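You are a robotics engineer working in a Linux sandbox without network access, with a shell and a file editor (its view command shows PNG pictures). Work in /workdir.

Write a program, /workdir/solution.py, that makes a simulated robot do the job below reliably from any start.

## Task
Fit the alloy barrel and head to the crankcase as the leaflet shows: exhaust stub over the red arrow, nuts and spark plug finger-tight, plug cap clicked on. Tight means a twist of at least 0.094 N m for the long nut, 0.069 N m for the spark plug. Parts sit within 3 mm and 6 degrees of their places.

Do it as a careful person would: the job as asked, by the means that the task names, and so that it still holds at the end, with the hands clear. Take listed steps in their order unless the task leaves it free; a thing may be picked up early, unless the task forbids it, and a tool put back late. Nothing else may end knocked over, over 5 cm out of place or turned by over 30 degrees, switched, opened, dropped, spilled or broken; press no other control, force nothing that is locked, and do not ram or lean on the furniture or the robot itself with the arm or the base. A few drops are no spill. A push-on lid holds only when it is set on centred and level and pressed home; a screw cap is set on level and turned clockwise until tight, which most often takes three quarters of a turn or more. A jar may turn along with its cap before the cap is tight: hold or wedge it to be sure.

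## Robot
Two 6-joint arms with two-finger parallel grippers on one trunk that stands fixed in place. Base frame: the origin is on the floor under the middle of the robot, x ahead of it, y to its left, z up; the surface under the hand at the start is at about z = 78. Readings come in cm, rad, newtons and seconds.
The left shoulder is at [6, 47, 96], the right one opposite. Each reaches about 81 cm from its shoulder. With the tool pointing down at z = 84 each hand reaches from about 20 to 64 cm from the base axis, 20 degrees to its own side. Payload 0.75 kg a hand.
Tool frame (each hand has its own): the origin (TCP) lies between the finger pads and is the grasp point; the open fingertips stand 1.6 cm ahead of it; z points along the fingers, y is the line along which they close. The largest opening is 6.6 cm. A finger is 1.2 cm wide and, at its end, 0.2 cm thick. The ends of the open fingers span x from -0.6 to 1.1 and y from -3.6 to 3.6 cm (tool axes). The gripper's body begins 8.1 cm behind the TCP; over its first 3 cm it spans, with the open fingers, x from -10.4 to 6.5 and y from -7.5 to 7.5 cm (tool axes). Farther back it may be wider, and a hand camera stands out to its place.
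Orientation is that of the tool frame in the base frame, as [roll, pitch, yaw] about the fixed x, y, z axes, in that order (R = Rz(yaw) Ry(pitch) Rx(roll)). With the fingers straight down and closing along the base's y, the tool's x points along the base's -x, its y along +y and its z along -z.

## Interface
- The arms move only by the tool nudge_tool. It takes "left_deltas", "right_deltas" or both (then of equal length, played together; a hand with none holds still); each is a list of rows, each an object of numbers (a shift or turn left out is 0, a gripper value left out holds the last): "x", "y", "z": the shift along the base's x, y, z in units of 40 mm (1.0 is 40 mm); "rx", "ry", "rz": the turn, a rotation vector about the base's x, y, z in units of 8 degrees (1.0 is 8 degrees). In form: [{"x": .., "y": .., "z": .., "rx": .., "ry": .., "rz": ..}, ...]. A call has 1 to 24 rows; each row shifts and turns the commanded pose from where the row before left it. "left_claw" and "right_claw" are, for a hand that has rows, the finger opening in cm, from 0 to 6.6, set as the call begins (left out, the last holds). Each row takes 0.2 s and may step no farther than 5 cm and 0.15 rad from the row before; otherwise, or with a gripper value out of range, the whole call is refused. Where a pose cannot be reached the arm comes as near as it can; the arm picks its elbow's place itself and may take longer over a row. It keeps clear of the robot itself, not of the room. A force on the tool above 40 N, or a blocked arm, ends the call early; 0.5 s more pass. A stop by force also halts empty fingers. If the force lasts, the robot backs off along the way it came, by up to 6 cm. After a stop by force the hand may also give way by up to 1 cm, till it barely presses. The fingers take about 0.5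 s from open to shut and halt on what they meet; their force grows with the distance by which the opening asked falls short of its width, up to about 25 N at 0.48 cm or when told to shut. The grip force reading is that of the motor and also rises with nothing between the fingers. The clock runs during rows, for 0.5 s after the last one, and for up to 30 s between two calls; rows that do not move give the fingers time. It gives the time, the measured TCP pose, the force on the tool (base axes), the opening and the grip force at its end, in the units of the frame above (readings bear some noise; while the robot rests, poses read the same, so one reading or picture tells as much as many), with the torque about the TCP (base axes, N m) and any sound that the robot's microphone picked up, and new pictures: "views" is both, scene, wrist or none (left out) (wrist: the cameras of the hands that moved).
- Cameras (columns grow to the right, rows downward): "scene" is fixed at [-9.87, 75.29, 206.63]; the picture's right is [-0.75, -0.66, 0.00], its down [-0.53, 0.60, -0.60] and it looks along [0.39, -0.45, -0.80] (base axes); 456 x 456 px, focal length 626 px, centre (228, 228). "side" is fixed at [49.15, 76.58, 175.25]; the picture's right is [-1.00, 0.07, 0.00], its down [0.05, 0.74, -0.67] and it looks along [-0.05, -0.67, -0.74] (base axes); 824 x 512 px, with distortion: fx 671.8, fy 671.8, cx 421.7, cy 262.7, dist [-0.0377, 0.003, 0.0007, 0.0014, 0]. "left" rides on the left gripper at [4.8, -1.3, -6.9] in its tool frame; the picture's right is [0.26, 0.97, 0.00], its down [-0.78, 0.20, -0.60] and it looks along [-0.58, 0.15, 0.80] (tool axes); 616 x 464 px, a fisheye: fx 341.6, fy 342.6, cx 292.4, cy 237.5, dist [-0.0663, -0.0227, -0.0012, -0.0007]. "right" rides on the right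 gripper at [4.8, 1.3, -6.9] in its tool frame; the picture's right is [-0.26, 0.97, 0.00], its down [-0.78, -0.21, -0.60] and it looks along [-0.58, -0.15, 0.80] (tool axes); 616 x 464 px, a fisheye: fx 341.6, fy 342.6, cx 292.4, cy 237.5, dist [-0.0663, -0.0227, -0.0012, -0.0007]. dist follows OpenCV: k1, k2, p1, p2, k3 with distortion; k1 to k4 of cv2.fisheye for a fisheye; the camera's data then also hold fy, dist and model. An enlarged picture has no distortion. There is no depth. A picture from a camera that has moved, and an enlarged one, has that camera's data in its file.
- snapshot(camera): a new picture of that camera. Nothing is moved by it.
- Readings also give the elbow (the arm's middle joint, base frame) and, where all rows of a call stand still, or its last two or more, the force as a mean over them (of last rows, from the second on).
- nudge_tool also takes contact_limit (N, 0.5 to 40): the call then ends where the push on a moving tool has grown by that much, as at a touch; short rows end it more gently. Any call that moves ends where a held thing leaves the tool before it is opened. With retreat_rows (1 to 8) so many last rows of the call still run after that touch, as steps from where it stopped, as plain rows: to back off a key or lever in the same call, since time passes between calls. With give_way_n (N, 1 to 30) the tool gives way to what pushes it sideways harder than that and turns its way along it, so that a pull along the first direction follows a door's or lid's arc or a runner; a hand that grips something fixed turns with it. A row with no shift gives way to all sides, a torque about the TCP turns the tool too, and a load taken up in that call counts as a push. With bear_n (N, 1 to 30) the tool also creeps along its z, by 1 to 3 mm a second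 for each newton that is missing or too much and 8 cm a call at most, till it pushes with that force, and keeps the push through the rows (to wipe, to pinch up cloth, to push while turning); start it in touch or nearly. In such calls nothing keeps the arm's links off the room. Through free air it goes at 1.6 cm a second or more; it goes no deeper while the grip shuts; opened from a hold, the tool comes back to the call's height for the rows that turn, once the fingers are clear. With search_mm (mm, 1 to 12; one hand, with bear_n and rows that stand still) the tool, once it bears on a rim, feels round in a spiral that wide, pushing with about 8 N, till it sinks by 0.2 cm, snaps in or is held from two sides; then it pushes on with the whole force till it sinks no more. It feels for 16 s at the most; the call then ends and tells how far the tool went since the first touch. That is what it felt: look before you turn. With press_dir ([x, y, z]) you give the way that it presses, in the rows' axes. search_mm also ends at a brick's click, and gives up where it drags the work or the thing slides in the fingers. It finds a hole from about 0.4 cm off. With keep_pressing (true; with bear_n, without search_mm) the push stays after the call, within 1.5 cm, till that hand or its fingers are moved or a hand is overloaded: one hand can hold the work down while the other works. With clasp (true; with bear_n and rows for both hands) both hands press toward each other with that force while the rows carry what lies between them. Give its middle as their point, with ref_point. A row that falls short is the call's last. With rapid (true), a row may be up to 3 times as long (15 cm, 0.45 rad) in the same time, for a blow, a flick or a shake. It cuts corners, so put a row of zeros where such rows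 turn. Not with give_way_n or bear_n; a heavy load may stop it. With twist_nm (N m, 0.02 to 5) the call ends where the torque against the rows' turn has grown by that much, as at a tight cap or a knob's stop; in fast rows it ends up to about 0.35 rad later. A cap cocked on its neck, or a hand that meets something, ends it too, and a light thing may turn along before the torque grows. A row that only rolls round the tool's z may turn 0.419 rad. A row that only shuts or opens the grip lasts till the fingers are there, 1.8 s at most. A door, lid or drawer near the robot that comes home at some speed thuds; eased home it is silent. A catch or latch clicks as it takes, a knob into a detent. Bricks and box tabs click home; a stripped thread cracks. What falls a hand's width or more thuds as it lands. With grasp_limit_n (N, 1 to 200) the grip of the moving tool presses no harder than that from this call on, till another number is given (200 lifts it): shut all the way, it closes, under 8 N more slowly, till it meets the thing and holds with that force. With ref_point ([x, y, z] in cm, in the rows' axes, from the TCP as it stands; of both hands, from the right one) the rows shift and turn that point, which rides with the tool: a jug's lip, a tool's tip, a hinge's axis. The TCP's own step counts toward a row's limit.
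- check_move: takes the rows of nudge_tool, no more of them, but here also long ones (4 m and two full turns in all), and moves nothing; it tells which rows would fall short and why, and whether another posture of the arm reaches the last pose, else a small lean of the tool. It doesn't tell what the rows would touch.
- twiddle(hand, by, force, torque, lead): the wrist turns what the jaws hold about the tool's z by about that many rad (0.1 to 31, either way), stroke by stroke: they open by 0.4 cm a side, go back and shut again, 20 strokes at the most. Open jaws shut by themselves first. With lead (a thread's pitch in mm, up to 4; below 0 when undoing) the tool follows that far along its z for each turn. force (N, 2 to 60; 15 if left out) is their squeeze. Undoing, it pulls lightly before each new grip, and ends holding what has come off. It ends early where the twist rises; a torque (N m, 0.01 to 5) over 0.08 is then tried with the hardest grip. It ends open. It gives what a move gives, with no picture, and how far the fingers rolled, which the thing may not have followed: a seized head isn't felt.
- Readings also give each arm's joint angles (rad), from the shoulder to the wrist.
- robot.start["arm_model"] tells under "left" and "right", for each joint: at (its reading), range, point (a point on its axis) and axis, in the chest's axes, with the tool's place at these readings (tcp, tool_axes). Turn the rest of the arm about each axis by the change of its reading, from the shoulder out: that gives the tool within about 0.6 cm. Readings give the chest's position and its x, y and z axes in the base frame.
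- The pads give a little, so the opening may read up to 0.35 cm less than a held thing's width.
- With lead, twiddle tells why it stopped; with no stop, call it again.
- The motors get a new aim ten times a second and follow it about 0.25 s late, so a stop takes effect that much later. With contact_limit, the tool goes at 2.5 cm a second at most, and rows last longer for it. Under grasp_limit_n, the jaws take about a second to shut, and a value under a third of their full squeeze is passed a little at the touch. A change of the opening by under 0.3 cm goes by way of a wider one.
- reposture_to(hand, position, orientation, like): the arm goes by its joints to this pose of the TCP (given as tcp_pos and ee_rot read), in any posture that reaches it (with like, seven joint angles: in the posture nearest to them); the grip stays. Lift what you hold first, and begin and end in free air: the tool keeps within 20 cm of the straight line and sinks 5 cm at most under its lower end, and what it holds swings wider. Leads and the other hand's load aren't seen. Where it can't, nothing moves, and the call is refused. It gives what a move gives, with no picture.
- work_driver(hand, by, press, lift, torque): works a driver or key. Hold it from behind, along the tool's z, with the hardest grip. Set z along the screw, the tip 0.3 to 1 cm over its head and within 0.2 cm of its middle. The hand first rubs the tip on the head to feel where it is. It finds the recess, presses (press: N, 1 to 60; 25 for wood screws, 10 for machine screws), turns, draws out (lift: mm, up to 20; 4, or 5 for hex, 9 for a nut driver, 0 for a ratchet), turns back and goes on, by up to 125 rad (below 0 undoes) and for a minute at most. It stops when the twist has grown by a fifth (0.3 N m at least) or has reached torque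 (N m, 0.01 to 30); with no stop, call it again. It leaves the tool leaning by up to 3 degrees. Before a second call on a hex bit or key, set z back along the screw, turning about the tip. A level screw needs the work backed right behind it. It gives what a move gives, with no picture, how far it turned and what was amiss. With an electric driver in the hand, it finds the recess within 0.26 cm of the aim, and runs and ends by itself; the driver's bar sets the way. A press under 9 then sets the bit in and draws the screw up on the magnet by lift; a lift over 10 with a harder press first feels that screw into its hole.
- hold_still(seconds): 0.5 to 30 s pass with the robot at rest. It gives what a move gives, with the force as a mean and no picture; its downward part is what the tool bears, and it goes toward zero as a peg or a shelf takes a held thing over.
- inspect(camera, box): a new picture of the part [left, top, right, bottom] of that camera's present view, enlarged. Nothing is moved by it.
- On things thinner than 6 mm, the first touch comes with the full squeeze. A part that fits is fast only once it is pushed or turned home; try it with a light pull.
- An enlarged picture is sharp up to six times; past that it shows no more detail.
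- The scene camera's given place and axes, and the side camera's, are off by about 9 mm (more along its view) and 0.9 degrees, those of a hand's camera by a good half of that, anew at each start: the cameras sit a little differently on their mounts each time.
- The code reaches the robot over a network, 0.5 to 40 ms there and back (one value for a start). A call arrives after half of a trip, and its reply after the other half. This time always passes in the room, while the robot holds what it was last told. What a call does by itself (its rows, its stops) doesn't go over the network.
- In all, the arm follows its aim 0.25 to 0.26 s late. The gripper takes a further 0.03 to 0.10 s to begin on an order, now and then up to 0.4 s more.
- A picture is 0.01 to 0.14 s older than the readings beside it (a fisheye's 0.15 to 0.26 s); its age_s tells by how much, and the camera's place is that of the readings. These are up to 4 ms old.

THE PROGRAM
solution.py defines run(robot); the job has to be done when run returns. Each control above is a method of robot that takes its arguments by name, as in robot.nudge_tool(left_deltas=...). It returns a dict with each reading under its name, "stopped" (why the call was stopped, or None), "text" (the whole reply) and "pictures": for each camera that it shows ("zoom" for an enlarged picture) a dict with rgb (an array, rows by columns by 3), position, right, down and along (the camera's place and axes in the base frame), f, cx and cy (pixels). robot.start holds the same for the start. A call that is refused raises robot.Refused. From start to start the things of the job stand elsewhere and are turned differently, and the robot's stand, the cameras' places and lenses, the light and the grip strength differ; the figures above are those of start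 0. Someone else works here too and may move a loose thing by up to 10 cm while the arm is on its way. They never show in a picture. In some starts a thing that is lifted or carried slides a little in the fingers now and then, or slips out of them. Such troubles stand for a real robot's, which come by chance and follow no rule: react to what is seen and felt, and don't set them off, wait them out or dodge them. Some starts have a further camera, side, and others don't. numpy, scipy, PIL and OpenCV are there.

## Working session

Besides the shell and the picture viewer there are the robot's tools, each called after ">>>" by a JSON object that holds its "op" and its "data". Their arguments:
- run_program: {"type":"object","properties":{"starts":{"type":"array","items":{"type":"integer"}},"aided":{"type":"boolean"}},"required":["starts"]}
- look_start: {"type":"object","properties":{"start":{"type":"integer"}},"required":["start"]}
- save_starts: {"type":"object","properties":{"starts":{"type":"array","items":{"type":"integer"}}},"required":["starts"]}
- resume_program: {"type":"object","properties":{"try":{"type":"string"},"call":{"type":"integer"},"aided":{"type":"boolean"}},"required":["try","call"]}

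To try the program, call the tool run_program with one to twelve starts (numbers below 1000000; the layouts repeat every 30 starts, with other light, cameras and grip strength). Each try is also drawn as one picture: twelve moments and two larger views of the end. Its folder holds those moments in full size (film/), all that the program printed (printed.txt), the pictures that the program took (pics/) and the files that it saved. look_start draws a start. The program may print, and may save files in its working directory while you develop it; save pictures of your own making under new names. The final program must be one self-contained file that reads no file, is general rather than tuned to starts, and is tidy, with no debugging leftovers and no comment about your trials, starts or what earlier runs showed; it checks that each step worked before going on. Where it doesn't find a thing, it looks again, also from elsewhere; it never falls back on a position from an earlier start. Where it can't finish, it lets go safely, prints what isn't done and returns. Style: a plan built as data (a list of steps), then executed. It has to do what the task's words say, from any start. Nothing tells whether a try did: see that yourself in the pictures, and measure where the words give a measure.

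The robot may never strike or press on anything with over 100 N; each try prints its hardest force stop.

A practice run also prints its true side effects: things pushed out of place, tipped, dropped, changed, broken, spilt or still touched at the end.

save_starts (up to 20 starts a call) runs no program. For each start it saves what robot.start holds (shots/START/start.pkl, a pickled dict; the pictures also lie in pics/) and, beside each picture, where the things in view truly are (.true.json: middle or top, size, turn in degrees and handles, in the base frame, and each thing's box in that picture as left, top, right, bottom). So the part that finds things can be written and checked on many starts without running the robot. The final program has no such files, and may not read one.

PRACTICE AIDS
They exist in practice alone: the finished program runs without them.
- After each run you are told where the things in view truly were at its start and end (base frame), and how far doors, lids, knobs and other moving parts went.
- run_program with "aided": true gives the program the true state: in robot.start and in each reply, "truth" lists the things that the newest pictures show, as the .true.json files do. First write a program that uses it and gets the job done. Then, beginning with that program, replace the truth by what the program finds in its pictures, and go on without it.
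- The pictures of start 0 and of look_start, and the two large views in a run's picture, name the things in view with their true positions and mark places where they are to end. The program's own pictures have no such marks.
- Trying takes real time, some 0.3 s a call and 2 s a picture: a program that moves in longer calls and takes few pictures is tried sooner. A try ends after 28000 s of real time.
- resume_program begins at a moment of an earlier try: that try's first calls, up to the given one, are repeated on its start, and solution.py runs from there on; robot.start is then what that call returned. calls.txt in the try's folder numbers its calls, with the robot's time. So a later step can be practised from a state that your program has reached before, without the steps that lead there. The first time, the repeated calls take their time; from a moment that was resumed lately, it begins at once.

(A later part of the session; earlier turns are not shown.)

```bash
cd /workdir; cat src/g_scene.py; grep -h "meet the robot's body" runs/0[3-5]*/log.txt | wc -l; grep -l "meet the robot's body" runs/0[3-5]*/log.txt; cat exp/dev.py
```

```text
# ---------------------------------------------------------------- the scene, and ways through it

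TRANSIT = 2.0           # room kept on the way from one place to another
SAFE_HEIGHT = 102.0     # what the hand keeps above while the scene is unknown


class Thing:
    """A thing of the job. Its pose is None while unknown, and follows that of its carrier."""

    def __init__(self, kind, pose=None):
        self.kind = kind
        self.carrier = None     # what it is mounted on
        self.place = pose       # its pose on the carrier, or else in the base frame
        self.last = None        # where it was before it went missing
        self.seat = None        # the seat that it is meant for
        self.misses = []        # the tool's poses in failed tries to take it

    @property
    def pose(self):
        if self.carrier is None:
            return self.place
        return None if self.carrier.pose is None else self.carrier.pose @ self.place

    @pose.setter
    def pose(self, pose):
        self.place = pose if self.carrier is None else inv(self.carrier.pose) @ pose

    def rest_on(self, carrier):
        pose, self.carrier = self.pose, carrier
        self.pose = pose

    def middle(self):
        return apply(self.pose, self.kind.middle)

    def lose(self):
        if self.pose is not None:
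            self.last, self.carrier, self.place = self.middle(), None, None


class Scene:
    """Where things are, and how an arm gets about between them."""

    def __init__(self, arms):
        self.arms = arms
        self.board, self.engine = Thing(WORKPLACE), Thing(CRANKCASE)
        self.parts = [Thing(kind) for kind in PARTS]
        self.surveyed = False
        self.chance = np.random.default_rng(0)

    def standing(self, *but):
        """The known things that are in no hand, but for these."""
        skip = list(but) + [arm.held for arm in self.arms]
        return [thing for thing in [self.board, self.engine] + self.parts
                if thing.pose is not None and thing not in skip]

    def mounted(self):
        return [part for part in self.parts if part.carrier is not None]

    def assembly(self, thing, riders):
        """A thing with others that are on it, as one kind of thing, which fits less exactly."""
        shape = Shape(1.0).add(thing.kind.shape, np.eye(4))
        for rider in riders:
            shape.add(rider.kind.shape, inv(thing.pose) @ rider.pose)
        kind = Kind(thing.kind.name, shape)
        kind.fair = 0.5
        return kind

    def on_board(self, points):
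        """Points in the board's frame."""
        return apply(inv(self.board.pose), points)

    def pegs(self):
        """The corners of the pegs and blocks that stand on the board."""
        return apply(self.board.pose, np.concatenate(FIXTURES.solids[:len(PEGS + RISERS)]))

    def nearest_arms(self, point):
        return sorted(self.arms, key=lambda arm: norm(point - arm.shoulder) + 5 * arm.outward)

    def inside_board(self, point):
        """How far a point lies inside the board's rim; negative beside it."""
        return (BOARD_HALF - np.abs(self.on_board(point)[:2])).min()

    def engine_tops(self, kind):
        """The levels high up on the engine on which a thing may come to lie."""
        tops = [apply(part.pose, 2 * part.kind.middle)[2] for part in self.mounted() if part.kind.weight]
        return [self.engine.pose[2, 3] + (STUD_TOP if kind.radius > 2 else 19.0)] + tops

    def levels(self, kind, point):
        """The levels on which a thing near a point may rest."""
        if self.board.pose is None:
            return [BOARD_TOP]
        if point[2] > BOARD_TOP + DECK + 1:
            return self.engine_tops(kind)
        inside = self.inside_board(point)
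        levels = [BOARD_TOP] * int(inside > -kind.size) + [TABLE] * int(inside < 2.5 - kind.foot)
        if self.engine.pose is not None and norm((point - self.engine.middle())[:2]) < 11:
            levels.append(BOARD_TOP + PLATE_TOP)
        return levels + [BOARD_TOP + RISER_HEIGHT] * int(kind in GASKETS)

    def settled(self, kind, pose):
        """The exact pose of a thing that rests flat at about this pose; the same pose if it leans."""
        middle, up = apply(pose, kind.middle), pose[:3, 2]
        raised = norm(self.on_board(middle)[:2] - RISERS, axis=1).min() < 5
        for rest, level in itertools.product(kind.rests, (TABLE, BOARD_TOP, BOARD_TOP + RISER_HEIGHT * raised)):
            height = level + apply(rest, kind.middle)[2]
            if abs(middle[2] - height) < 0.3 and abs(tilt_of(pose) - tilt_of(rest)) * kind.radius < 0.15:
                yaw = math.atan2(up[0], -up[1]) if tilt_of(rest) > 1 else yaw_of(pose)
                return flat(*middle[:2], level, yaw) @ rest
        return pose

    def clearance(self, arm, q, opening=None, load=None, things=None):
        """The least gap between the things and an arm with its load (points in the tool's frame)."""
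        links = [arm.stand() @ pose for pose in link_poses(q + arm.errors[:6])]
        balls = hand_balls(round(arm.opening if opening is None else opening, 1), arm.outward)
        if load is not None:
            balls = np.r_[balls, at_height(load, 0)]
        forearm = np.linspace(links[2][:3, 3], links[3][:3, 3], 10)
        points = np.r_[apply(links[-1], balls[:, :3]), forearm]
        radii = np.r_[balls[:, 3], np.full(len(forearm), 4.0)]
        least = 2 * TRANSIT if self.surveyed else (points[:, 2] - radii).min() - SAFE_HEIGHT
        for thing in self.standing() if things is None else things:
            local = apply(inv(thing.pose), points)
            near = norm(local - thing.kind.middle, axis=1) - radii < thing.kind.size + least + 0.3
            if near.any():
                least = min(least, (thing.kind.bulk.gap(local[near]) - radii[near]).min())
        return least

    def might_fit(self, arm, tools, openings, things):
        """A quick test of which tool poses leave the hand clear of the things."""
        balls = np.array([hand_balls(round(opening, 1), arm.outward)[:70] for opening in openings]).reshape(-1, 70, 4)
        points = (balls[..., :3] @ tools[:, :3, :3].transpose(0, 2, 1) + tools[:, None, :3, 3]).reshape(-1, 3)
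        radii, hit = balls[..., 3].ravel(), np.zeros(len(points), bool)
        for thing in things:
            local = apply(inv(thing.pose), points)
            near = norm(local - thing.kind.middle, axis=1) - radii < thing.kind.size + 1
            hit[near] |= thing.kind.bulk.gap(local[near]) < radii[near]
        return ~hit.reshape(-1, 70).any(axis=1)

    def reach(self, arm, pose, rise, opening, things, load=None):
        """The joint angles for a pose that the tool can come straight down to from rise higher."""
        q, above = arm.solve(pose), arm.solve(shift(0, 0, rise) @ pose)
        if q is None or above is None or np.abs(q - above).max() > 1:
            return None
        if self.clearance(arm, q, opening, None, things) < 0.0:
            return None
        path = arm.line(pose, shift(0, 0, rise) @ pose)
        free = path and all(self.clearance(arm, step, opening, load, things) > 0.15 for step in path)
        return q if free else None

    def home(self, arm):
        return arm.solve(arm.leaning([30, 34 * arm.outward, 113], 5 * DEG))

    def waypoints(self, arm, goal):
        """Postures by way of which an arm might get to a goal: raised, drawn in, swung aside, at random,
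        and with the hand tucked in to spare the shoulder."""
        nodes = [arm.q, goal]
        for q in np.linspace(arm.q, goal, 4):
            nodes += [q + [0, -up, 0, 0, up, 0] for up in (0.07, 0.15, 0.27, 0.42, 0.6)]
            nodes += [q + [0, -up - 0.2, 0.35, 0, up - 0.15, 0] for up in (0.0, 0.2)]
            nodes.append(np.r_[q[0], self.home(arm)[1:5], q[5]])
            nodes += list(q + self.chance.normal([0, -0.25, 0, 0, 0.1, 0], 0.2, (4, 6)))
        for q, aside, up in itertools.product((arm.q, goal), (-0.1, 0.1), (0.04, 0.3)):
            nodes.append(q + [aside, -up, 0.05, 0, up - 0.05, 0])
        if arm.burden(arm.q) > HEAVY:
            swing, shoulder, elbow, *wrist = arm.q
            for aside in (0, 0.15, -0.15, -0.3, -0.5, -0.7):
                nodes.append([swing + aside, shoulder, elbow, *wrist])
                nodes += [[swing + aside, shoulder - up, elbow + down + up, 0, HIGHEST[4], wrist[2]]
                          for up, down in ((0, -0.2), (0, 0), (0, 0.2), (0.2, -0.1), (0.4, -0.1))]
        return np.r_[nodes[:2], np.clip(nodes[2:], np.minimum(LOWEST, arm.q), HIGHEST)]

    def way(self, arm, goal, room):
        """A short way to a posture that soon gains this room, keeps a load over the table and does
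        not raise a heavily laden shoulder; None if there is none."""
        load, nodes = arm.load(), self.waypoints(arm, goal)
        places = np.array([arm.tool(q)[:3, 3] for q in nodes])
        levers = np.array([50, 50, 40, 20, 20, 10])
        ends = [(q, self.clearance(arm, q, load=load) - 0.15) for q in nodes[:2]]

        def needed(q):
            return min([room] + [gap + 0.025 * room ** 2 * norm((q - end) * levers) for end, gap in ends])

        @functools.lru_cache(None)
        def free(i, j):
            steps = np.linspace(nodes[i], nodes[j], int(norm((nodes[i] - nodes[j]) * levers) / 1.5) + 2)
            return all(self.clearance(arm, q, load=load) >= needed(q) for q in self.chance.permutation(steps))

        costs = norm(places - places[:, None], axis=2) + 4 * norm(nodes - nodes[:, None], axis=2) + 2
        if arm.held:
            costs[:, self.on_board(places)[:, 0] < -BOARD_HALF[0]] += 100
            excess = np.maximum([arm.burden(q) - HEAVY for q in nodes], 0)
            costs += 400 * np.maximum(nodes[:, 1:2] - nodes[:, 1], 0) * np.maximum.outer(excess, excess) ** 2
        while True:
            lengths, before = dijkstra(costs, indices=0, return_predecessors=True)
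            if not np.isfinite(lengths[1]):
                return None
            way = [1]
            while way[0] != 0:
                way.insert(0, before[way[0]])
            blocked = next((edge for edge in zip(way, way[1:]) if not free(*edge)), None)
            if blocked is None:
                return nodes[way[1:]]
            costs[blocked] = costs[blocked[::-1]] = np.inf

    def route(self, arm, goal):
        for room in (TRANSIT, 0.7 * TRANSIT, 0.4 * TRANSIT, 0.15 * TRANSIT):
            way = self.way(arm, goal, room)
            if way is not None:
                return way
        raise Setback(f"the {arm.side} arm finds no free way")

    def back_off(self, arm):
        """Raises a hand till it is clear of everything, with its load."""
        for _ in range(8):
            if self.clearance(arm, arm.q, load=arm.load()) > 0.6:
                break
            arm.hoist(2.0)

    def travel(self, arm, goal):
        arm.anchor()
        arm.follow(self.route(arm, goal), 12.0 if arm.held else 16.0)

    def park(self, arm):
        if np.abs(arm.q - self.home(arm)).max() > 0.2:
            self.travel(arm, self.home(arm))

    def go(self, arm, goal):
        """Takes an arm to a posture, once the other one is out of the way."""
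        if goal is None:
            raise Setback(f"the {arm.side} arm cannot reach far enough")
        for other in self.arms:
            if other is not arm:
                self.park(other)
        self.travel(arm, goal)
146
runs/034_start305/log.txt
runs/046_start474/log.txt
runs/050_start481/log.txt
runs/050_start534/log.txt
import pickle,os,time,glob,traceback
np.set_printoptions(suppress=True,linewidth=200,precision=2)
class Proxy:
    def __init__(s,r): s.r=r;s.n=0;s.start=r.start;s.Refused=r.Refused;s.truth=r.start.get('truth',[]);s.t=r.start['t']
    def __getattr__(s,k):
        def f(**a):
            if time.time()-T0>LIMIT+300: raise RuntimeError('time')
            s.n+=1
            try: o=getattr(s.r,k)(**a)
            except s.Refused as e: log('  REFUSED',k,e);raise
            s.t=o.get('t',s.t)
            if o.get('truth') and k=='inspect': s.truth=o['truth']
            tx=[l for l in o['text'].split('\n') if l and not l.startswith(('left_','right_','t:','chest','truth'))] if k not in('inspect','snapshot') else []
            if (o.get('stopped') and 'torque grew' not in o['stopped']) or k not in('nudge_tool','inspect','snapshot','reposture_to') or any('joints allow' not in l and 'stopped' not in l for l in tx): log(' ',k,{x:y for x,y in a.items() if 'deltas' not in x},'|'.join(l for l in tx if 'joints allow' not in l)[:600])
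            return o
        return f
LOGF=open('log.txt','w')
def log(*a): print(f'[{P.n} {P.t:.0f}s]',*a,file=LOGF,flush=True)
def pp(kind,T): return f'{apply(T,kind.middle)} y{yaw_of(T)/DEG:.1f} t{tilt_of(T)/DEG:.1f}'
def tru(kind,T):
    c=[t for t in P.truth if t['name']==kind.name]
    if not c: return ''
    t=min(c,key=lambda t:norm(t['centre']-apply(T,kind.middle)));return f"| true {t['centre']} y{t.get('yaw')} t{t.get('tilt')} z{t.get('foot_top_z')}"
def keep(view,items,tag,**more):
    img=view.rgb.copy()
    for sh,po in items:
        for p in view.outline(sh,po)[1]: cv2.circle(img,tuple(np.round(p*16).astype(int)),16,(255,0,255),-1,cv2.LINE_AA,4)
    cv2.putText(img,f'{P.n} {tag}',(5,22),0,.7,(255,255,0),2);cv2.imwrite(f'o_{P.n:04d}.jpg',img[...,::-1])
    pickle.dump((dict(n=P.n,jpg=cv2.imencode('.jpg',view.rgb,[cv2.IMWRITE_JPEG_QUALITY,97,cv2.IMWRITE_JPEG_SAMPLING_FACTOR,cv2.IMWRITE_JPEG_SAMPLING_FACTOR_444])[1],f=view.f,cx=view.centre[0]+.5,cy=view.centre[1]+.5,pose=view.pose,tag=tag,fit=[po for _,po in items],truth=P.truth,**more)),VIEWS);VIEWS.flush()
VIEWS=open('views.pkl','wb');LAST={}
def patch(cls,name):
    old=getattr(cls,name)
    def deco(f): setattr(cls,name,lambda *a,**k:f(old,*a,**k))
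    return deco
_refit=refit
def refit(*a,**k):
    LAST['kind']=a[1];LAST['screens']=a[5];LAST['fit']=_refit(*a,**k);return LAST['fit']
@patch(Sight,'refit')
def _(old,s,arm,thing,poses,*a,**k):
    v,f=old(s,arm,thing,poses,*a,**k)
    if v is None: log('   refit',thing.kind.name,'out of view');return v,f
    g=LAST['fit'];held=arm.held is thing;K=thing.kind;R=arm.tool()[:3,:3] if held else np.eye(3)
    keep(v,[(LAST['kind'].shape,g.pose)],f'{K.name} {merit(g):.2f}',kind=K.name,tool=arm.tool(),w=arm.opening,held=held,start=poses[0])
    log('   grip' if held else '   refit',arm.side[0],K.name,f'm{merit(g):.2f} n{g.count}','' if f else 'BAD','d',(apply(g.pose,K.middle)-apply(poses[0],K.middle))@R,(turn_of(g.pose@inv(poses[0]))@R/DEG).round(1),pp(K,g.pose),tru(K,g.pose),f'w{arm.opening}' if held else '')
    return v,f
@patch(Sight,'convinces')
def _(old,s,arm,v,K,g):
    r=old(s,arm,v,K,g);keep(v,[(K.shape,g.pose)],f'? {K.name} {merit(g):.2f} {r}',kind=K.name,tool=arm.tool(),w=arm.opening,wood=s.woods[arm]);log('   examine',arm.side[0],K.name,f'm{merit(g):.2f} n{g.count}',r,pp(K,g.pose),tru(K,g.pose));return r
@patch(Sight,'identify')
def _(old,s,arm,v,missing,*a):
    keep(v,[],'sweep',tool=arm.tool(),w=arm.opening,wood=s.woods[arm],board=s.scene.board.pose);log('  sweep',arm.side[0],v.on_level(v.size/2,79.2)[0],[t.kind.name for t in missing]);return old(s,arm,v,missing,*a)
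@patch(Hands,'approach')
def _(old,s,arm,thing,pinch):
    ck();log(' PICK',arm.side,thing.kind.name,pp(thing.kind,thing.pose),f'lean {180-tilt_of(thing.pose@pinch.pose)/DEG:.0f} use {pinch.use} cost {pinch.cost:.1f}');return old(s,arm,thing,pinch)
@patch(Hands,'release')
def _(old,s,arm,*a):
    log(' RELEASE',arm.held.kind.name,pp(arm.held.kind,arm.tool()@arm.grip),'w',arm.opening,'F',arm.force);return old(s,arm,*a)
@patch(Arm,'settle')
def _(old,s,pose,within=.06,point=(0,0,0),*a,**k):
    n=P.n;r=old(s,pose,within,point,*a,**k);log('   settle',r,P.n-n,apply(s.tool(),point)-apply(pose,point),(turn_of(s.tool()@inv(pose))/DEG).round(1));return r
@patch(Arm,'sink')
def _(old,s,*a,**k):
    T=s.tool();r=old(s,*a,**k);log('   sink left',round(r,2),'moved',(s.tool()-T)[:3,3],(turn_of(s.tool()@inv(T))/DEG).round(1),'F',s.force);return r
@patch(Job,'insert')
def _(old,s,seat,*a):
    ck();log(' INSERT',seat.kind.name);return old(s,seat,*a)
@patch(Sight,'sight_fingers')
def _(old,s,arm):
    r=old(s,arm);log('   fingers',arm.side,r,arm.errors[9:12],arm.errors[12:]/DEG);return r
@patch(Arm,'roll')
def _(old,s,by,*a,**k):
    q=s.q[5];m=s.torque[2];r=old(s,by,*a,**k)
    if by>0 or r: log(f'   roll {q:.2f}>{s.q[5]:.2f}','STOP' if r else '','lag',round(s.lead()[5]*1000),'Mz',f'{m}/{s.torque[2]}','w',s.opening,'tip',round(apply(inv(LAST['job'].scene.engine.pose)@s.tool(),EZ*TIP)[2],2))
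    return r
@patch(Arm,'anchor')
def _(old,s):
    q,was=s.q,s.adrift;old(s)
    if was and (s.adrift or np.abs(s.q-q).max()>.012): log('   anchor',s.side,s.adrift,((s.q-q)*1000).round())
@patch(Sight,'find_stub')
def _(old,s,b):
    y=yaw_of(b.pose);old(s,b);log('   stub',round(wrap(yaw_of(b.pose)-y)/DEG),pp(BARREL,b.pose),tru(BARREL,b.pose))
@patch(Sight,'find_board')
def _(old,s):
    old(s);t=[t for t in P.truth if 'board' in t['name']];log('   BOARD',s.scene.board.pose[:2,3],round(yaw_of(s.scene.board.pose)/DEG,1),t and (t[0]['centre'],t[0]['yaw']+90))
def _ids(): return {**{k.name:k for k in PARTS+[CRANKCASE,WORKPLACE]},'robot':P,**{f'seat{i}':s[2] for i,s in reversed(list(enumerate(PLAN))) if len(s)>2}}
def ck():
    I={id(v):k for k,v in _ids().items()}
    class Pk(pickle.Pickler):
        def persistent_id(s,o): return I.get(id(o)) or ('cls:'+o.__name__ if isinstance(o,type) and globals().get(o.__name__) is o else None)
    with open(f'ck_{P.n:04d}.pkl','wb') as f: Pk(f).dump((LAST['job'],LAST['step'],P.n))
def begin(robot):
    global P
    P=Proxy(robot)
    if robot.start['t']>0:
        I=_ids()
        class Un(pickle.Unpickler):
            def persistent_load(s,k): return globals()[k[4:]] if k.startswith('cls:') else I[k]
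        job,step,P.n=Un(open(open('/workdir/resume.txt').read().strip(),'rb')).load()
        if os.path.exists('/workdir/fix.py'): exec(open('/workdir/fix.py').read(),globals(),dict(job=job))
        for a in job.scene.arms:
            q=a.q
            if 'left_tcp_pos' in robot.start: a.take(robot.start);log('resumed',a.side,(a.q-q)*1000)
    else: job,step=Job(P),0
    for a in job.scene.arms: a.lens={**a.lens,'rgb':a.lens['rgb'][:,:,:0]}
    LAST.update(job=job,step=step);return job,step
def end(): log('cpu',round(time.process_time()))
_print=print
def print(*a,**k):
    if not k: log('!!',*a)
    e=__import__('sys').exc_info()[1]
    if e is not None and not k and not isinstance(e,(Setback,P.Refused)): log('BUG',traceback.format_exc());_print('BUG')
    _print(*a,**k)
@patch(Job,'recover')
def _(old,s):
    ck();log(' RECOVER');return old(s)
def steps(job,first,last,recover=False):
    for i in range(first,last):
        LAST['step']=i;ck();log('STEP',i,PLAN[i][0],'cpu',round(time.process_time()))
        if recover and i==first: job.attempt('recover',Job.recover)
        if not job.attempt(*PLAN[i]): _print('FAILED',i,PLAN[i][0]);return False
        if i==0: log([(a.errors[:6]/DEG).round(1) for a in job.scene.arms],pp(WORKPLACE,job.scene.board.pose))
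        if time.time()-T0>LIMIT: _print('TIME',i);return False
    LAST['step']=last;ck();_print('DONE');return True
T0=time.time();LIMIT=6000
```

```bash
cd /workdir; cat src/k_job.py; cat exp/r1.py
```

```text
# ---------------------------------------------------------------- fitting the parts

# A part's place: the kind of thing that it goes on and its pose there; how far above that the two
# first meet, and at what height in the part; how far above it the fingers let go.
Seat = collections.namedtuple("Seat", "kind base pose entry mouth release")

# A way to turn a part: the fingertips' height over its seat and its width there, the twist (N m) that
# ends it, the angle of a stroke, and the most strokes that it is given.
Twirl = collections.namedtuple("Twirl", "height width twist stroke strokes")

ATTEMPTS = 15           # at each step


class Job:
    """The steps of the job; each one can be taken up again from where it has got to."""

    def __init__(self, robot):
        self.right, self.left = Arm(robot, "right"), Arm(robot, "left")
        self.scene = Scene([self.right, self.left])
        self.sight = Sight(self.scene)
        self.hands = Hands(self.scene, self.sight)
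        self.site = None        # where the crankcase has been drawn to

    def calibrate(self):
        for arm in self.scene.arms:
            arm.anchor()
            arm.follow([np.r_[arm.q[0], self.scene.home(arm)[1:5], arm.q[5]]])
        self.sight.calibrate()

    def survey(self):
        """Finds the parts; a small one that is hidden now is looked for again when its turn comes."""
        self.sight.search(self.scene.parts, rounds=1)
        self.sight.find([part for part in self.scene.parts if part.kind.radius > 2])
        self.scene.surveyed = True
        self.sight.search(self.scene.parts, rounds=2)

    def draw_near(self):
        self.hands.draw_near()
        self.right.jaws(FULL_OPENING)
        self.sight.calibration.marks.clear()
        self.sight.find_board()
        self.sight.find_arrow(self.right)
        for _ in range(5):
            self.sight.sight_mark(self.right, self.scene.engine)
        self.site = self.scene.engine.pose

    def recover(self):
        """After a setback: notes what is lost, frees the hands, and sees whether the engine has moved."""
        scene, engine = self.scene, self.scene.engine
        for arm in scene.arms:
            arm.stay(3)
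            thing = None if arm.held and self.hands.has_lost(arm) else arm.held
            if thing is engine or thing and thing.seat and self.gap(thing.seat, arm.tool() @ arm.grip) is not None:
                self.hands.release(arm)
                thing.rest_on(thing.seat and self.base_of(thing.seat))
            elif thing is None and arm.shut:
                arm.jaws(arm.opening + 1.0)
            scene.back_off(arm)
        if scene.surveyed and engine.pose is not None:
            if self.right.held and self.right.held.kind.weight:
                self.hands.put_down(self.right)
            self.sight.follow_engine(self.right)
            if self.site is not None and not scene.mounted() and (
                    engine.pose is None or apart(self.site, engine.pose)[0] > 1):
                self.draw_near()

    def stand_back(self):
        """Puts down what the hands hold, and takes them away from the work."""
        self.hands.free_hands()
        for arm in self.scene.arms:
            self.scene.back_off(arm)
            self.scene.park(arm)

    def attempt(self, name, action, *arguments):
        """Carries out one step, and takes it up again after setbacks of any kind; tells whether it was done."""
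        for number in range(ATTEMPTS):
            try:
                if number:
                    self.recover()
                action(self, *arguments)
                return True
            except Exception as setback:
                print(f"Setback in '{name}': {setback}")
        return False

    def base_of(self, seat):
        return next(thing for thing in [self.scene.engine] + self.scene.parts if thing.kind is seat.base)

    def part_for(self, seat):
        """The part meant for a seat; of several alike, the nearest that is still free."""
        parts = [thing for thing in self.scene.parts if thing.kind is seat.kind]
        if not any(thing.seat is seat for thing in parts):
            min((thing for thing in parts if thing.seat is None), key=lambda thing: np.inf if thing.pose is None
                else norm(thing.middle() - self.right.shoulder)).seat = seat
        return next(thing for thing in parts if thing.seat is seat)

    def way_in(self, seat, grip, pinch):
        """Of the turns at which a part fits its seat, the one that suits a grip best; None if none does."""
        scene, ways = self.scene, []
        rise = seat.entry - seat.release + CLEAR - (1.2 if self.right.held else 0.6)
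        place = self.base_of(seat).pose @ seat.pose
        for yaw in np.arange(0, 6.2, seat.kind.period if seat.kind.radius > 2 else np.pi / 6):
            tool = place @ flat(0, 0, seat.release + 0.2, yaw) @ inv(grip)
            q = scene.reach(self.right, tool, rise, pinch.width + 0.6, scene.standing(self.part_for(seat)))
            if q is not None and pinch.use == TO_MOUNT:
                ways.append((strain(q), yaw))
        return turn(EZ * min(ways)[1]) if ways else None

    def gap(self, seat, pose=None):
        """How far above its seat a part is, if it is started on it; else None."""
        pose = self.part_for(seat).pose if pose is None else pose
        if pose is None or self.base_of(seat).pose is None:
            return None
        local = inv(self.base_of(seat).pose @ seat.pose) @ pose
        twist = wrap(yaw_of(local), seat.kind.period) if seat.kind.radius > 2 else 0
        on = norm(local[:2, 3]) < 0.45 and tilt_of(local) < 12 * DEG and abs(twist) < 6 * DEG
        return local[2, 3] if on and -0.6 < local[2, 3] < seat.entry - 0.25 else None

    def look_at_seat(self, seat):
        """Looks for a part on or over its seat, from other sides if need be."""
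        arm, part, base = self.right, self.part_for(seat), self.base_of(seat)
        place = base.pose @ seat.pose
        yaws = (0, 20, 40) if seat.kind.period == 60 * DEG else (0,)
        poses = [place @ flat(0, 0, z, yaw * DEG)
                 for z in np.linspace(0, seat.entry, int(seat.entry / 1.2) + 2) for yaw in yaws]
        for attempt in range(3):
            if attempt:
                self.sight.face(arm, apply(place, seat.kind.skin), 20, 30, part)
            _, fit = self.sight.refit(arm, part, poses, doubt(place, 0.3, 4, 10, 0.6), 0.5)
            if fit:
                part.pose, gap = fit.pose, self.gap(seat, fit.pose)
                if gap is not None and (gap < 0.3 or seat.kind.radius < 2):
                    part.pose = place @ flat(0, 0, max(gap, 0), yaw_of(inv(place) @ fit.pose))
                return part.rest_on(base)
        part.lose()

    def locate(self, base):
        """Measures anew where the engine is, unless a large part in the hand hides it, and then the
        thing on it that the next part goes on."""
        engine = self.scene.engine
        _, fit = self.sight.refit(self.right, engine, [engine.pose], doubt(engine.pose, 0.2, 0.3), 0.5)
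        if fit:
            engine.pose = fit.pose
        elif not (self.right.held and self.right.held.kind in (BARREL, HEAD)):
            raise Setback("the engine is not where it was")
        if self.scene.mounted():
            prior = doubt(base.pose, 0.1, 0.1, height=0.01, about=2 * base.kind.middle)
            nuts = [part for part in self.scene.mounted() if part.kind is NUT and part.carrier is base]
            _, fit = self.sight.refit(self.right, base, [base.pose], prior, 0.15, riders=nuts)
            if fit and apart(fit.pose, base.pose)[0] < 0.3:
                base.pose = fit.pose

    def insert(self, seat):
        """Lines the part in the right hand up with its seat, and lowers it till it is on."""
        arm, base = self.right, self.base_of(seat)
        way = self.way_in(seat, arm.grip, arm.pinch)

        def aim(lift):
            return base.pose @ seat.pose @ shift(0, 0, lift) @ way @ inv(arm.grip)

        rise = CLEAR - (arm.solve(aim(seat.entry + CLEAR)) is None)
        self.scene.go(arm, arm.solve(aim(seat.entry + rise), 0.05))
        for aside in np.r_[np.zeros((2, 2)), ring(0.13, 4)]:
            way[:2, 3] = aside
            arm.sounds.clear()
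            self.hands.check_grip(arm)
            self.locate(base)
            arm.poise(aim(seat.entry + 0.4), 0.05, apply(arm.grip, EZ * seat.mouth), 16)
            if arm.sink(aim(max(seat.entry - 1.0, seat.release))[2, 3]) < min(0.5, seat.entry - seat.release - 0.2):
                return self.work_down(aim(seat.release))
            arm.straight(aim(seat.entry + 1.5))
        self.hands.put_down(arm)
        raise Setback(f"the {seat.kind.name} does not go on")

    def work_down(self, goal):
        """Lowers the right hand to a pose, and tries a little to each side where its load catches."""
        for aside in ring(0.18, 5)[[0, 2, 4, 1, 3]]:
            left = self.right.sink(goal[2, 3], 12.0)
            if left < 0.5:
                return
            self.right.settle(shift(*aside, left + 0.5) @ goal, 0.08, self.right.grip[:3, 3], 5)
        self.right.sink(goal[2, 3], 12.0)

    def sits(self, seat, within):
        gap = self.gap(seat)
        return gap is not None and gap < within

    def start_on(self, seat, within):
        """Gets a part onto its seat, where the fingers still hold it, unless it is this near to it already."""
        part = self.part_for(seat)
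        if part.pose is None and part.last is not None and norm((part.last - self.scene.engine.middle())[:2]) < 12:
            self.look_at_seat(seat)
        if self.right.held is part or not self.sits(seat, within):
            self.hands.fetch(part, lambda grip, pinch: self.way_in(seat, grip, pinch) is not None)
            self.insert(seat)

    def confirm(self, seat, within=0.3):
        """Lets go of a part, and makes sure that it sits on its seat, which may have moved with the engine."""
        if self.right.held:
            self.hands.release(self.right)
        self.look_at_seat(seat)
        if not self.sits(seat, within):
            self.part_for(seat).lose()
            self.locate(self.base_of(seat))
            self.look_at_seat(seat)
        if not self.sits(seat, within):
            raise Setback(f"the {seat.kind.name} is not on its seat")

    def slide_on(self, seat):
        """Puts a part on the studs. A gasket that hangs on them is taken down by the next part."""
        within = seat.entry if seat.kind in GASKETS else 0.3
        self.start_on(seat, within)
        self.confirm(seat, within)

    def click_on(self, seat):
        arm = self.right
        self.start_on(seat, 0.3 if arm.heard("snap") else -1)
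        for push in (12.0, 17.0, 22.0):
            if not arm.heard("snap"):
                arm.sink(arm.tool()[2, 3] - 1.0, push)
        self.confirm(seat)
        if not arm.heard("snap"):
            raise Setback(f"the {seat.kind.name} has not clicked")

    def wind(self, seat, twirl):
        """Turns a part clockwise, stroke by stroke, till it twice resists with a twist, or so hard that
        its corners prise the fingers apart; tells whether it did."""
        arm, opening, stops = self.right, twirl.width + 1.0, 0
        rise = seat.kind.height - twirl.height + CLEAR

        def grasp(lift, tool):
            place = self.base_of(seat).pose @ seat.pose @ shift(0, 0, twirl.height + lift)
            return frame(place[:3, 3], -place[:3, 2], tool[:3, 0]) @ inv(SPINDLE)

        if arm.held:
            self.hands.let_go(arm, opening)
            self.part_for(seat).rest_on(self.base_of(seat))
            arm.straight(grasp(0, arm.tool()))
        else:
            arm.jaws(opening)
            self.scene.go(arm, arm.solve(grasp(rise, arm.leaning(self.scene.engine.middle(), 0, -FLAT)), 0.05))
            self.locate(self.base_of(seat))
            arm.poise(grasp(rise - CLEAR + 1, arm.tool()), 0.15, PAD)
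            arm.sink(grasp(0, arm.tool())[2, 3])
        for _ in range(twirl.strokes):
            for lift in (0.1, 0.9, 1.7):
                arm.settle(grasp(lift, arm.tool()), 0.25, PAD, 4)
                if not arm.roll(-twirl.stroke / 2 - arm.q[5], 0.36, 0.25):
                    break
            arm.settle(grasp(0, arm.tool()), 0.1, PAD, 4)
            arm.jaws(0)
            if arm.opening < 0.5:
                raise self.hands.missed(self.part_for(seat), f"the {seat.kind.name} is not on its thread")
            for _ in range(8):
                left, width = twirl.stroke / 2 - arm.q[5], arm.opening
                if stops == 2 or left < 0.4:
                    break
                manner = (min(left, 0.69), 0.1) if stops or twirl.stroke < np.pi else (left, 0.34)
                stops = (arm.roll(*manner, twirl.twist) or arm.opening > width + 0.12) * (stops + 1)
            arm.jaws(opening)
            if stops == 2:
                break
        arm.lift(rise, 5.0)
        return stops == 2

    def screw_on(self, seat, twirl):
        self.start_on(seat, seat.entry)
        self.wind(seat, twirl)
        self.confirm(seat)

    def tighten(self, seat, twirl):
        self.start_on(seat, seat.entry)
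        if not self.wind(seat, twirl):
            raise Setback(f"the {seat.kind.name} does not come tight")
        self.confirm(seat)


FLAT = np.pi / 3
NUT_SEATS = [Seat(NUT, CRANKCASE, shift(*stud, 19.0), 1.1, 0, 0.5) for stud in STUDS[[0, 2, 1, 3]]]
PLUG_SEAT = Seat(PLUG, HEAD, shift(0, 0, 0.6), 1.2, 0, 0.3)
PLAN = [
    ("learn the errors of the arms", Job.calibrate),
    ("find the parts", Job.survey),
    ("draw the crankcase within reach", Job.draw_near),
    ("fit the base gasket", Job.slide_on, Seat(BASE_GASKET, CRANKCASE, shift(0, 0, 10.8), 9.3, 0, 5.8)),
    ("fit the barrel", Job.slide_on, Seat(BARREL, CRANKCASE, shift(0, 0, 9.7), 9.2, 1.2, 0)),
    ("fit the head gasket", Job.slide_on, Seat(HEAD_GASKET, CRANKCASE, shift(0, 0, 17.7), 2.4, 0, 0.8)),
    ("fit the head", Job.slide_on, Seat(HEAD, CRANKCASE, shift(0, 0, 17.8), 2.3, 0, 0)),
    *[("run a long nut down", Job.screw_on, seat, Twirl(2.3, 1.4, 0.1, 5 * FLAT, 7)) for seat in NUT_SEATS],
    *[("tighten a long nut", Job.tighten, seat, Twirl(2.3, 1.4, twist, 2 * FLAT, 5))
      for twist in (0.1, 0.2) for seat in NUT_SEATS],
    ("screw the spark plug in", Job.screw_on, PLUG_SEAT, Twirl(3.5, 1.0, 0.1, 5 * FLAT, 7)),
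    ("tighten the spark plug", Job.tighten, PLUG_SEAT, Twirl(2.2, 1.6, 0.18, 2 * FLAT, 5)),
    ("click the plug cap on", Job.click_on, Seat(CAP, PLUG, shift(0, 0, 3.2), 3.2, 0, 0)),
    ("take the hands clear", Job.stand_back),
]


def run(robot):
    job = Job(robot)
    for number, step in enumerate(PLAN):
        if not job.attempt(*step):
            job.attempt(*PLAN[-1])
            print("Not done:", "; ".join(name for name, *_ in PLAN[number:-1]))
            return
    print("The top end is fitted.")
ATTEMPTS=7
def run(robot):
    job,step=begin(robot)
    try: steps(job,step,len(PLAN))
    except Exception: log(traceback.format_exc());_print(traceback.format_exc()[-600:])
    end()
```

```bash
cd /workdir; for r in 034_start305 046_start474 050_start481 050_start534; do echo == $r; grep -n "meet the robot's body" runs/$r/log.txt | head -3 | cut -c1-220; done; grep -h "out of reach" runs/04[5-9]*/log.txt runs/050*/log.txt | sed 's/.*(row [0-9]*: //' | sed 's/short by.*//' | sort | uniq -c; grep -n -B8 -A3 "end of its reach" runs/050_start494/log.txt | cut -c1-220; grep -n -B6 -A3 "end of its reach" runs/050_start481/log.txt | cut -c1-220; ls runs/050_start534 | head -20; head -c 600 runs/050_start534/calls.txt
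```

```text
== 034_start305
332:[899 1206s]   nudge_tool {} left hand out of reach, approached as far as the arm can: row 24 (row 24: the arm would meet the robot's body; short by 1.2 cm and 0.087 rad)
333:[900 1206s]   nudge_tool {} left hand out of reach, approached as far as the arm can: row 1 (row 1: the arm would meet the robot's body; short by 0.9 cm and 0.052 rad)
335:[903 1208s]   nudge_tool {} left hand out of reach, approached as far as the arm can: row 1 (row 1: the arm would meet the robot's body; short by 0.5 cm and 0.017 rad)
== 046_start474
472:[1174 1521s]   nudge_tool {} right hand out of reach, approached as far as the arm can: row 2 (row 2: the arm would meet the robot's body; short by 0.9 cm and 0.017 rad)
== 050_start481
303:[769 1029s]   nudge_tool {} left hand out of reach, approached as far as the arm can: row 2 (row 2: the arm would meet the robot's body; short by 0.7 cm and 0.0 rad)
309:[781 1048s]   nudge_tool {} left hand out of reach, approached as far as the arm can: row 2 (row 2: the arm would meet the robot's body; short by 0.6 cm and 0.0 rad)
== 050_start534
448:[1046 1389s]   nudge_tool {} right hand out of reach, approached as far as the arm can: row 1 (row 1: the arm would meet the robot's body; short by 0.7 cm and 0.017 rad)
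455:[1058 1410s]   nudge_tool {} right hand out of reach, approached as far as the arm can: row 1 (row 1: the arm would meet the robot's body; short by 0.5 cm and 0.0 rad)
460:[1067 1428s]   nudge_tool {} right hand out of reach, approached as far as the arm can: row 5 (row 5: the arm would meet the robot's body; short by 0.6 cm and 0.017 rad)
      1 the arm can't take that pose from this posture; 
     10 the arm would meet the robot's body; 
551-[1354 1771s]    sink left -0.16 moved [-0.08  0.01 -5.06] [ 0.1 -0.   0.1] F [0.8 0.3 2.8]
552-[1354 1771s]    settle True 0 [ 0.01  0.04 -0.26] [0.4 0.3 0. ]
553-[1357 1773s]    settle True 2 [ 0.06 -0.01 -0.18] [-0.3  0.3  0.2]
554-[1360 1776s]    roll -1.04>-0.99 STOP lag 8 Mz 0.01/-0.01 w 1.73 tip 20.48
555-[1361 1779s]    roll -0.99>-0.33  lag 40 Mz -0.01/0.18 w 1.48 tip 20.73
556-[1363 1781s]    roll -0.33>-0.30 STOP lag 40 Mz 0.18/0.31 w 1.53 tip 20.8
557-[1363 1781s]    roll -0.30>-0.30 STOP lag 40 Mz 0.31/0.31 w 1.53 tip 20.8
558-[1364 1784s]   nudge_tool {'right_claw': 2.6} right hand out of reach, approached as far as the arm can: row 1 (row 1: the arm can't take that pose from this posture; short by 0.0 cm and 0.07 rad)
559:[1364 1784s] !! Setback in 'tighten the spark plug': the right arm was at the end of its reach
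560-[1364 1784s]  RECOVER
561-[1371 1790s]    refit r crankcase m0.84 n1215  d [0.05 0.07 0.06] [ 0.2 -0.2  0.1] [ 45.37 -23.61  89.12] y-95.8 t0.3 | true [44.4, -24.2, 89.2] y-97.0 t0 z[79.2, 99.3] 
562-[1374 1798s]    refit r crankcase m0.76 n818  d [-0.03 -0.09 -0.1 ] [ 0.1  0.2 -0.1] [ 45.33 -23.71  89.06] y-95.9 t0.2 | true [44.4, -24.2, 89.2] y-97.0 t0 z[79.2, 99.3] 
298-[757 1007s] !! Setback in 'run a long nut down': the long nut has to be taken in another way
299-[757 1007s]  RECOVER
300-[763 1016s]    refit r crankcase m0.74 n822  d [-0.07 -0.05  0.08] [ 0.  -0.3 -0.3] [ 45.28 -23.29  89.2 ] y-31.1 t0.2 | true [45.4, -23.1, 89.2] y-31.0 t0 z[79.2, 99.3] 
301-[763 1016s]  PICK left long nut [32.97 24.34 78.65] y125.7 t90.0 lean 45 use 1 cost 0.7
302-[768 1028s]    refit l long nut m0.93 n149  d [-0.02 -0.   -0.05] [-0.6 -0.6  0.1] [32.95 24.33 78.6 ] y125.7 t89.9 | true [32.7, 24.5, 78.6] y-54.0 t90 z[78.0, 79.3] 
303-[769 1029s]   nudge_tool {} left hand out of reach, approached as far as the arm can: row 2 (row 2: the arm would meet the robot's body; short by 0.7 cm and 0.0 rad)
304:[769 1029s] !! Setback in 'run a long nut down': the left arm was at the end of its reach
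305-[769 1029s]  RECOVER
306-[776 1039s]    refit r crankcase m0.89 n1013  d [ 0.07  0.02 -0.05] [-0.   0.1  0.1] [ 45.36 -23.26  89.11] y-31.0 t0.1 | true [45.4, -23.1, 89.2] y-31.0 t0 z[79.2, 99.3] 
307-[776 1039s]  PICK left long nut [32.95 24.33 78.65] y125.7 t90.0 lean 45 use 1 cost 0.7
308-[780 1046s]    refit l long nut m0.94 n150  d [ 0.02  0.   -0.06] [-1.  -1.1 -0.2] [32.96 24.33 78.59] y125.5 t89.7 | true [32.7, 24.5, 78.6] y-54.0 t90 z[78.0, 79.3] 
309-[781 1048s]   nudge_tool {} left hand out of reach, approached as far as the arm can: row 2 (row 2: the arm would meet the robot's body; short by 0.6 cm and 0.0 rad)
310:[781 1048s] !! Setback in 'run a long nut down': the left arm was at the end of its reach
311-[781 1048s]  RECOVER
312-[788 1057s]    refit r crankcase m0.85 n907  d [ 0.01 -0.01 -0.05] [-0.   0.2  0.1] [ 45.36 -23.27  89.11] y-30.9 t0.2 | true [45.4, -23.1, 89.2] y-31.0 t0 z[79.2, 99.3] 
313-[788 1057s]  PICK left long nut [32.96 24.33 78.65] y125.5 t90.0 lean 45 use 1 cost 2.6
calls.txt
ck_0000.pkl
ck_0103.pkl
ck_0138.pkl
ck_0167.pkl
ck_0195.pkl
ck_0223.pkl
ck_0257.pkl
ck_0313.pkl
ck_0327.pkl
ck_0357.pkl
ck_0363.pkl
ck_0381.pkl
ck_0406.pkl
ck_0419.pkl
ck_0436.pkl
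ck_0451.pkl
ck_0468.pkl
ck_0480.pkl
ck_0526.pkl
1 0.8 s reposture_to
2 1.7 s nudge_tool
3 2.4 s reposture_to
4 5.1 s nudge_tool
5 6.9 s nudge_tool
6 8.4 s nudge_tool
7 9.1 s nudge_tool
8 9.1 s inspect
9 9.2 s inspect
10 9.4 s inspect
11 11.1 s nudge_tool
12 11.8 s nudge_tool
13 11.8 s inspect
14 13.2 s nudge_tool
15 13.9 s nudge_tool
16 13.9 s inspect
17 18.0 s nudge_tool
18 18.7 s nudge_tool
19 18.7 s inspect
20 24.2 s nudge_tool
21 29.6 s nudge_tool
22 30.3 s nudge_tool
23 30.3 s inspect
24 32.5 s nudge_tool
25 33.3 s nudge_tool
26 33.3 s inspect
27 38.8 s nudge_tool
28 43.3 s nudge_tool
29 44.0 s nudge_tool
30 44.0 s inspect
31 48.3 s nu
```

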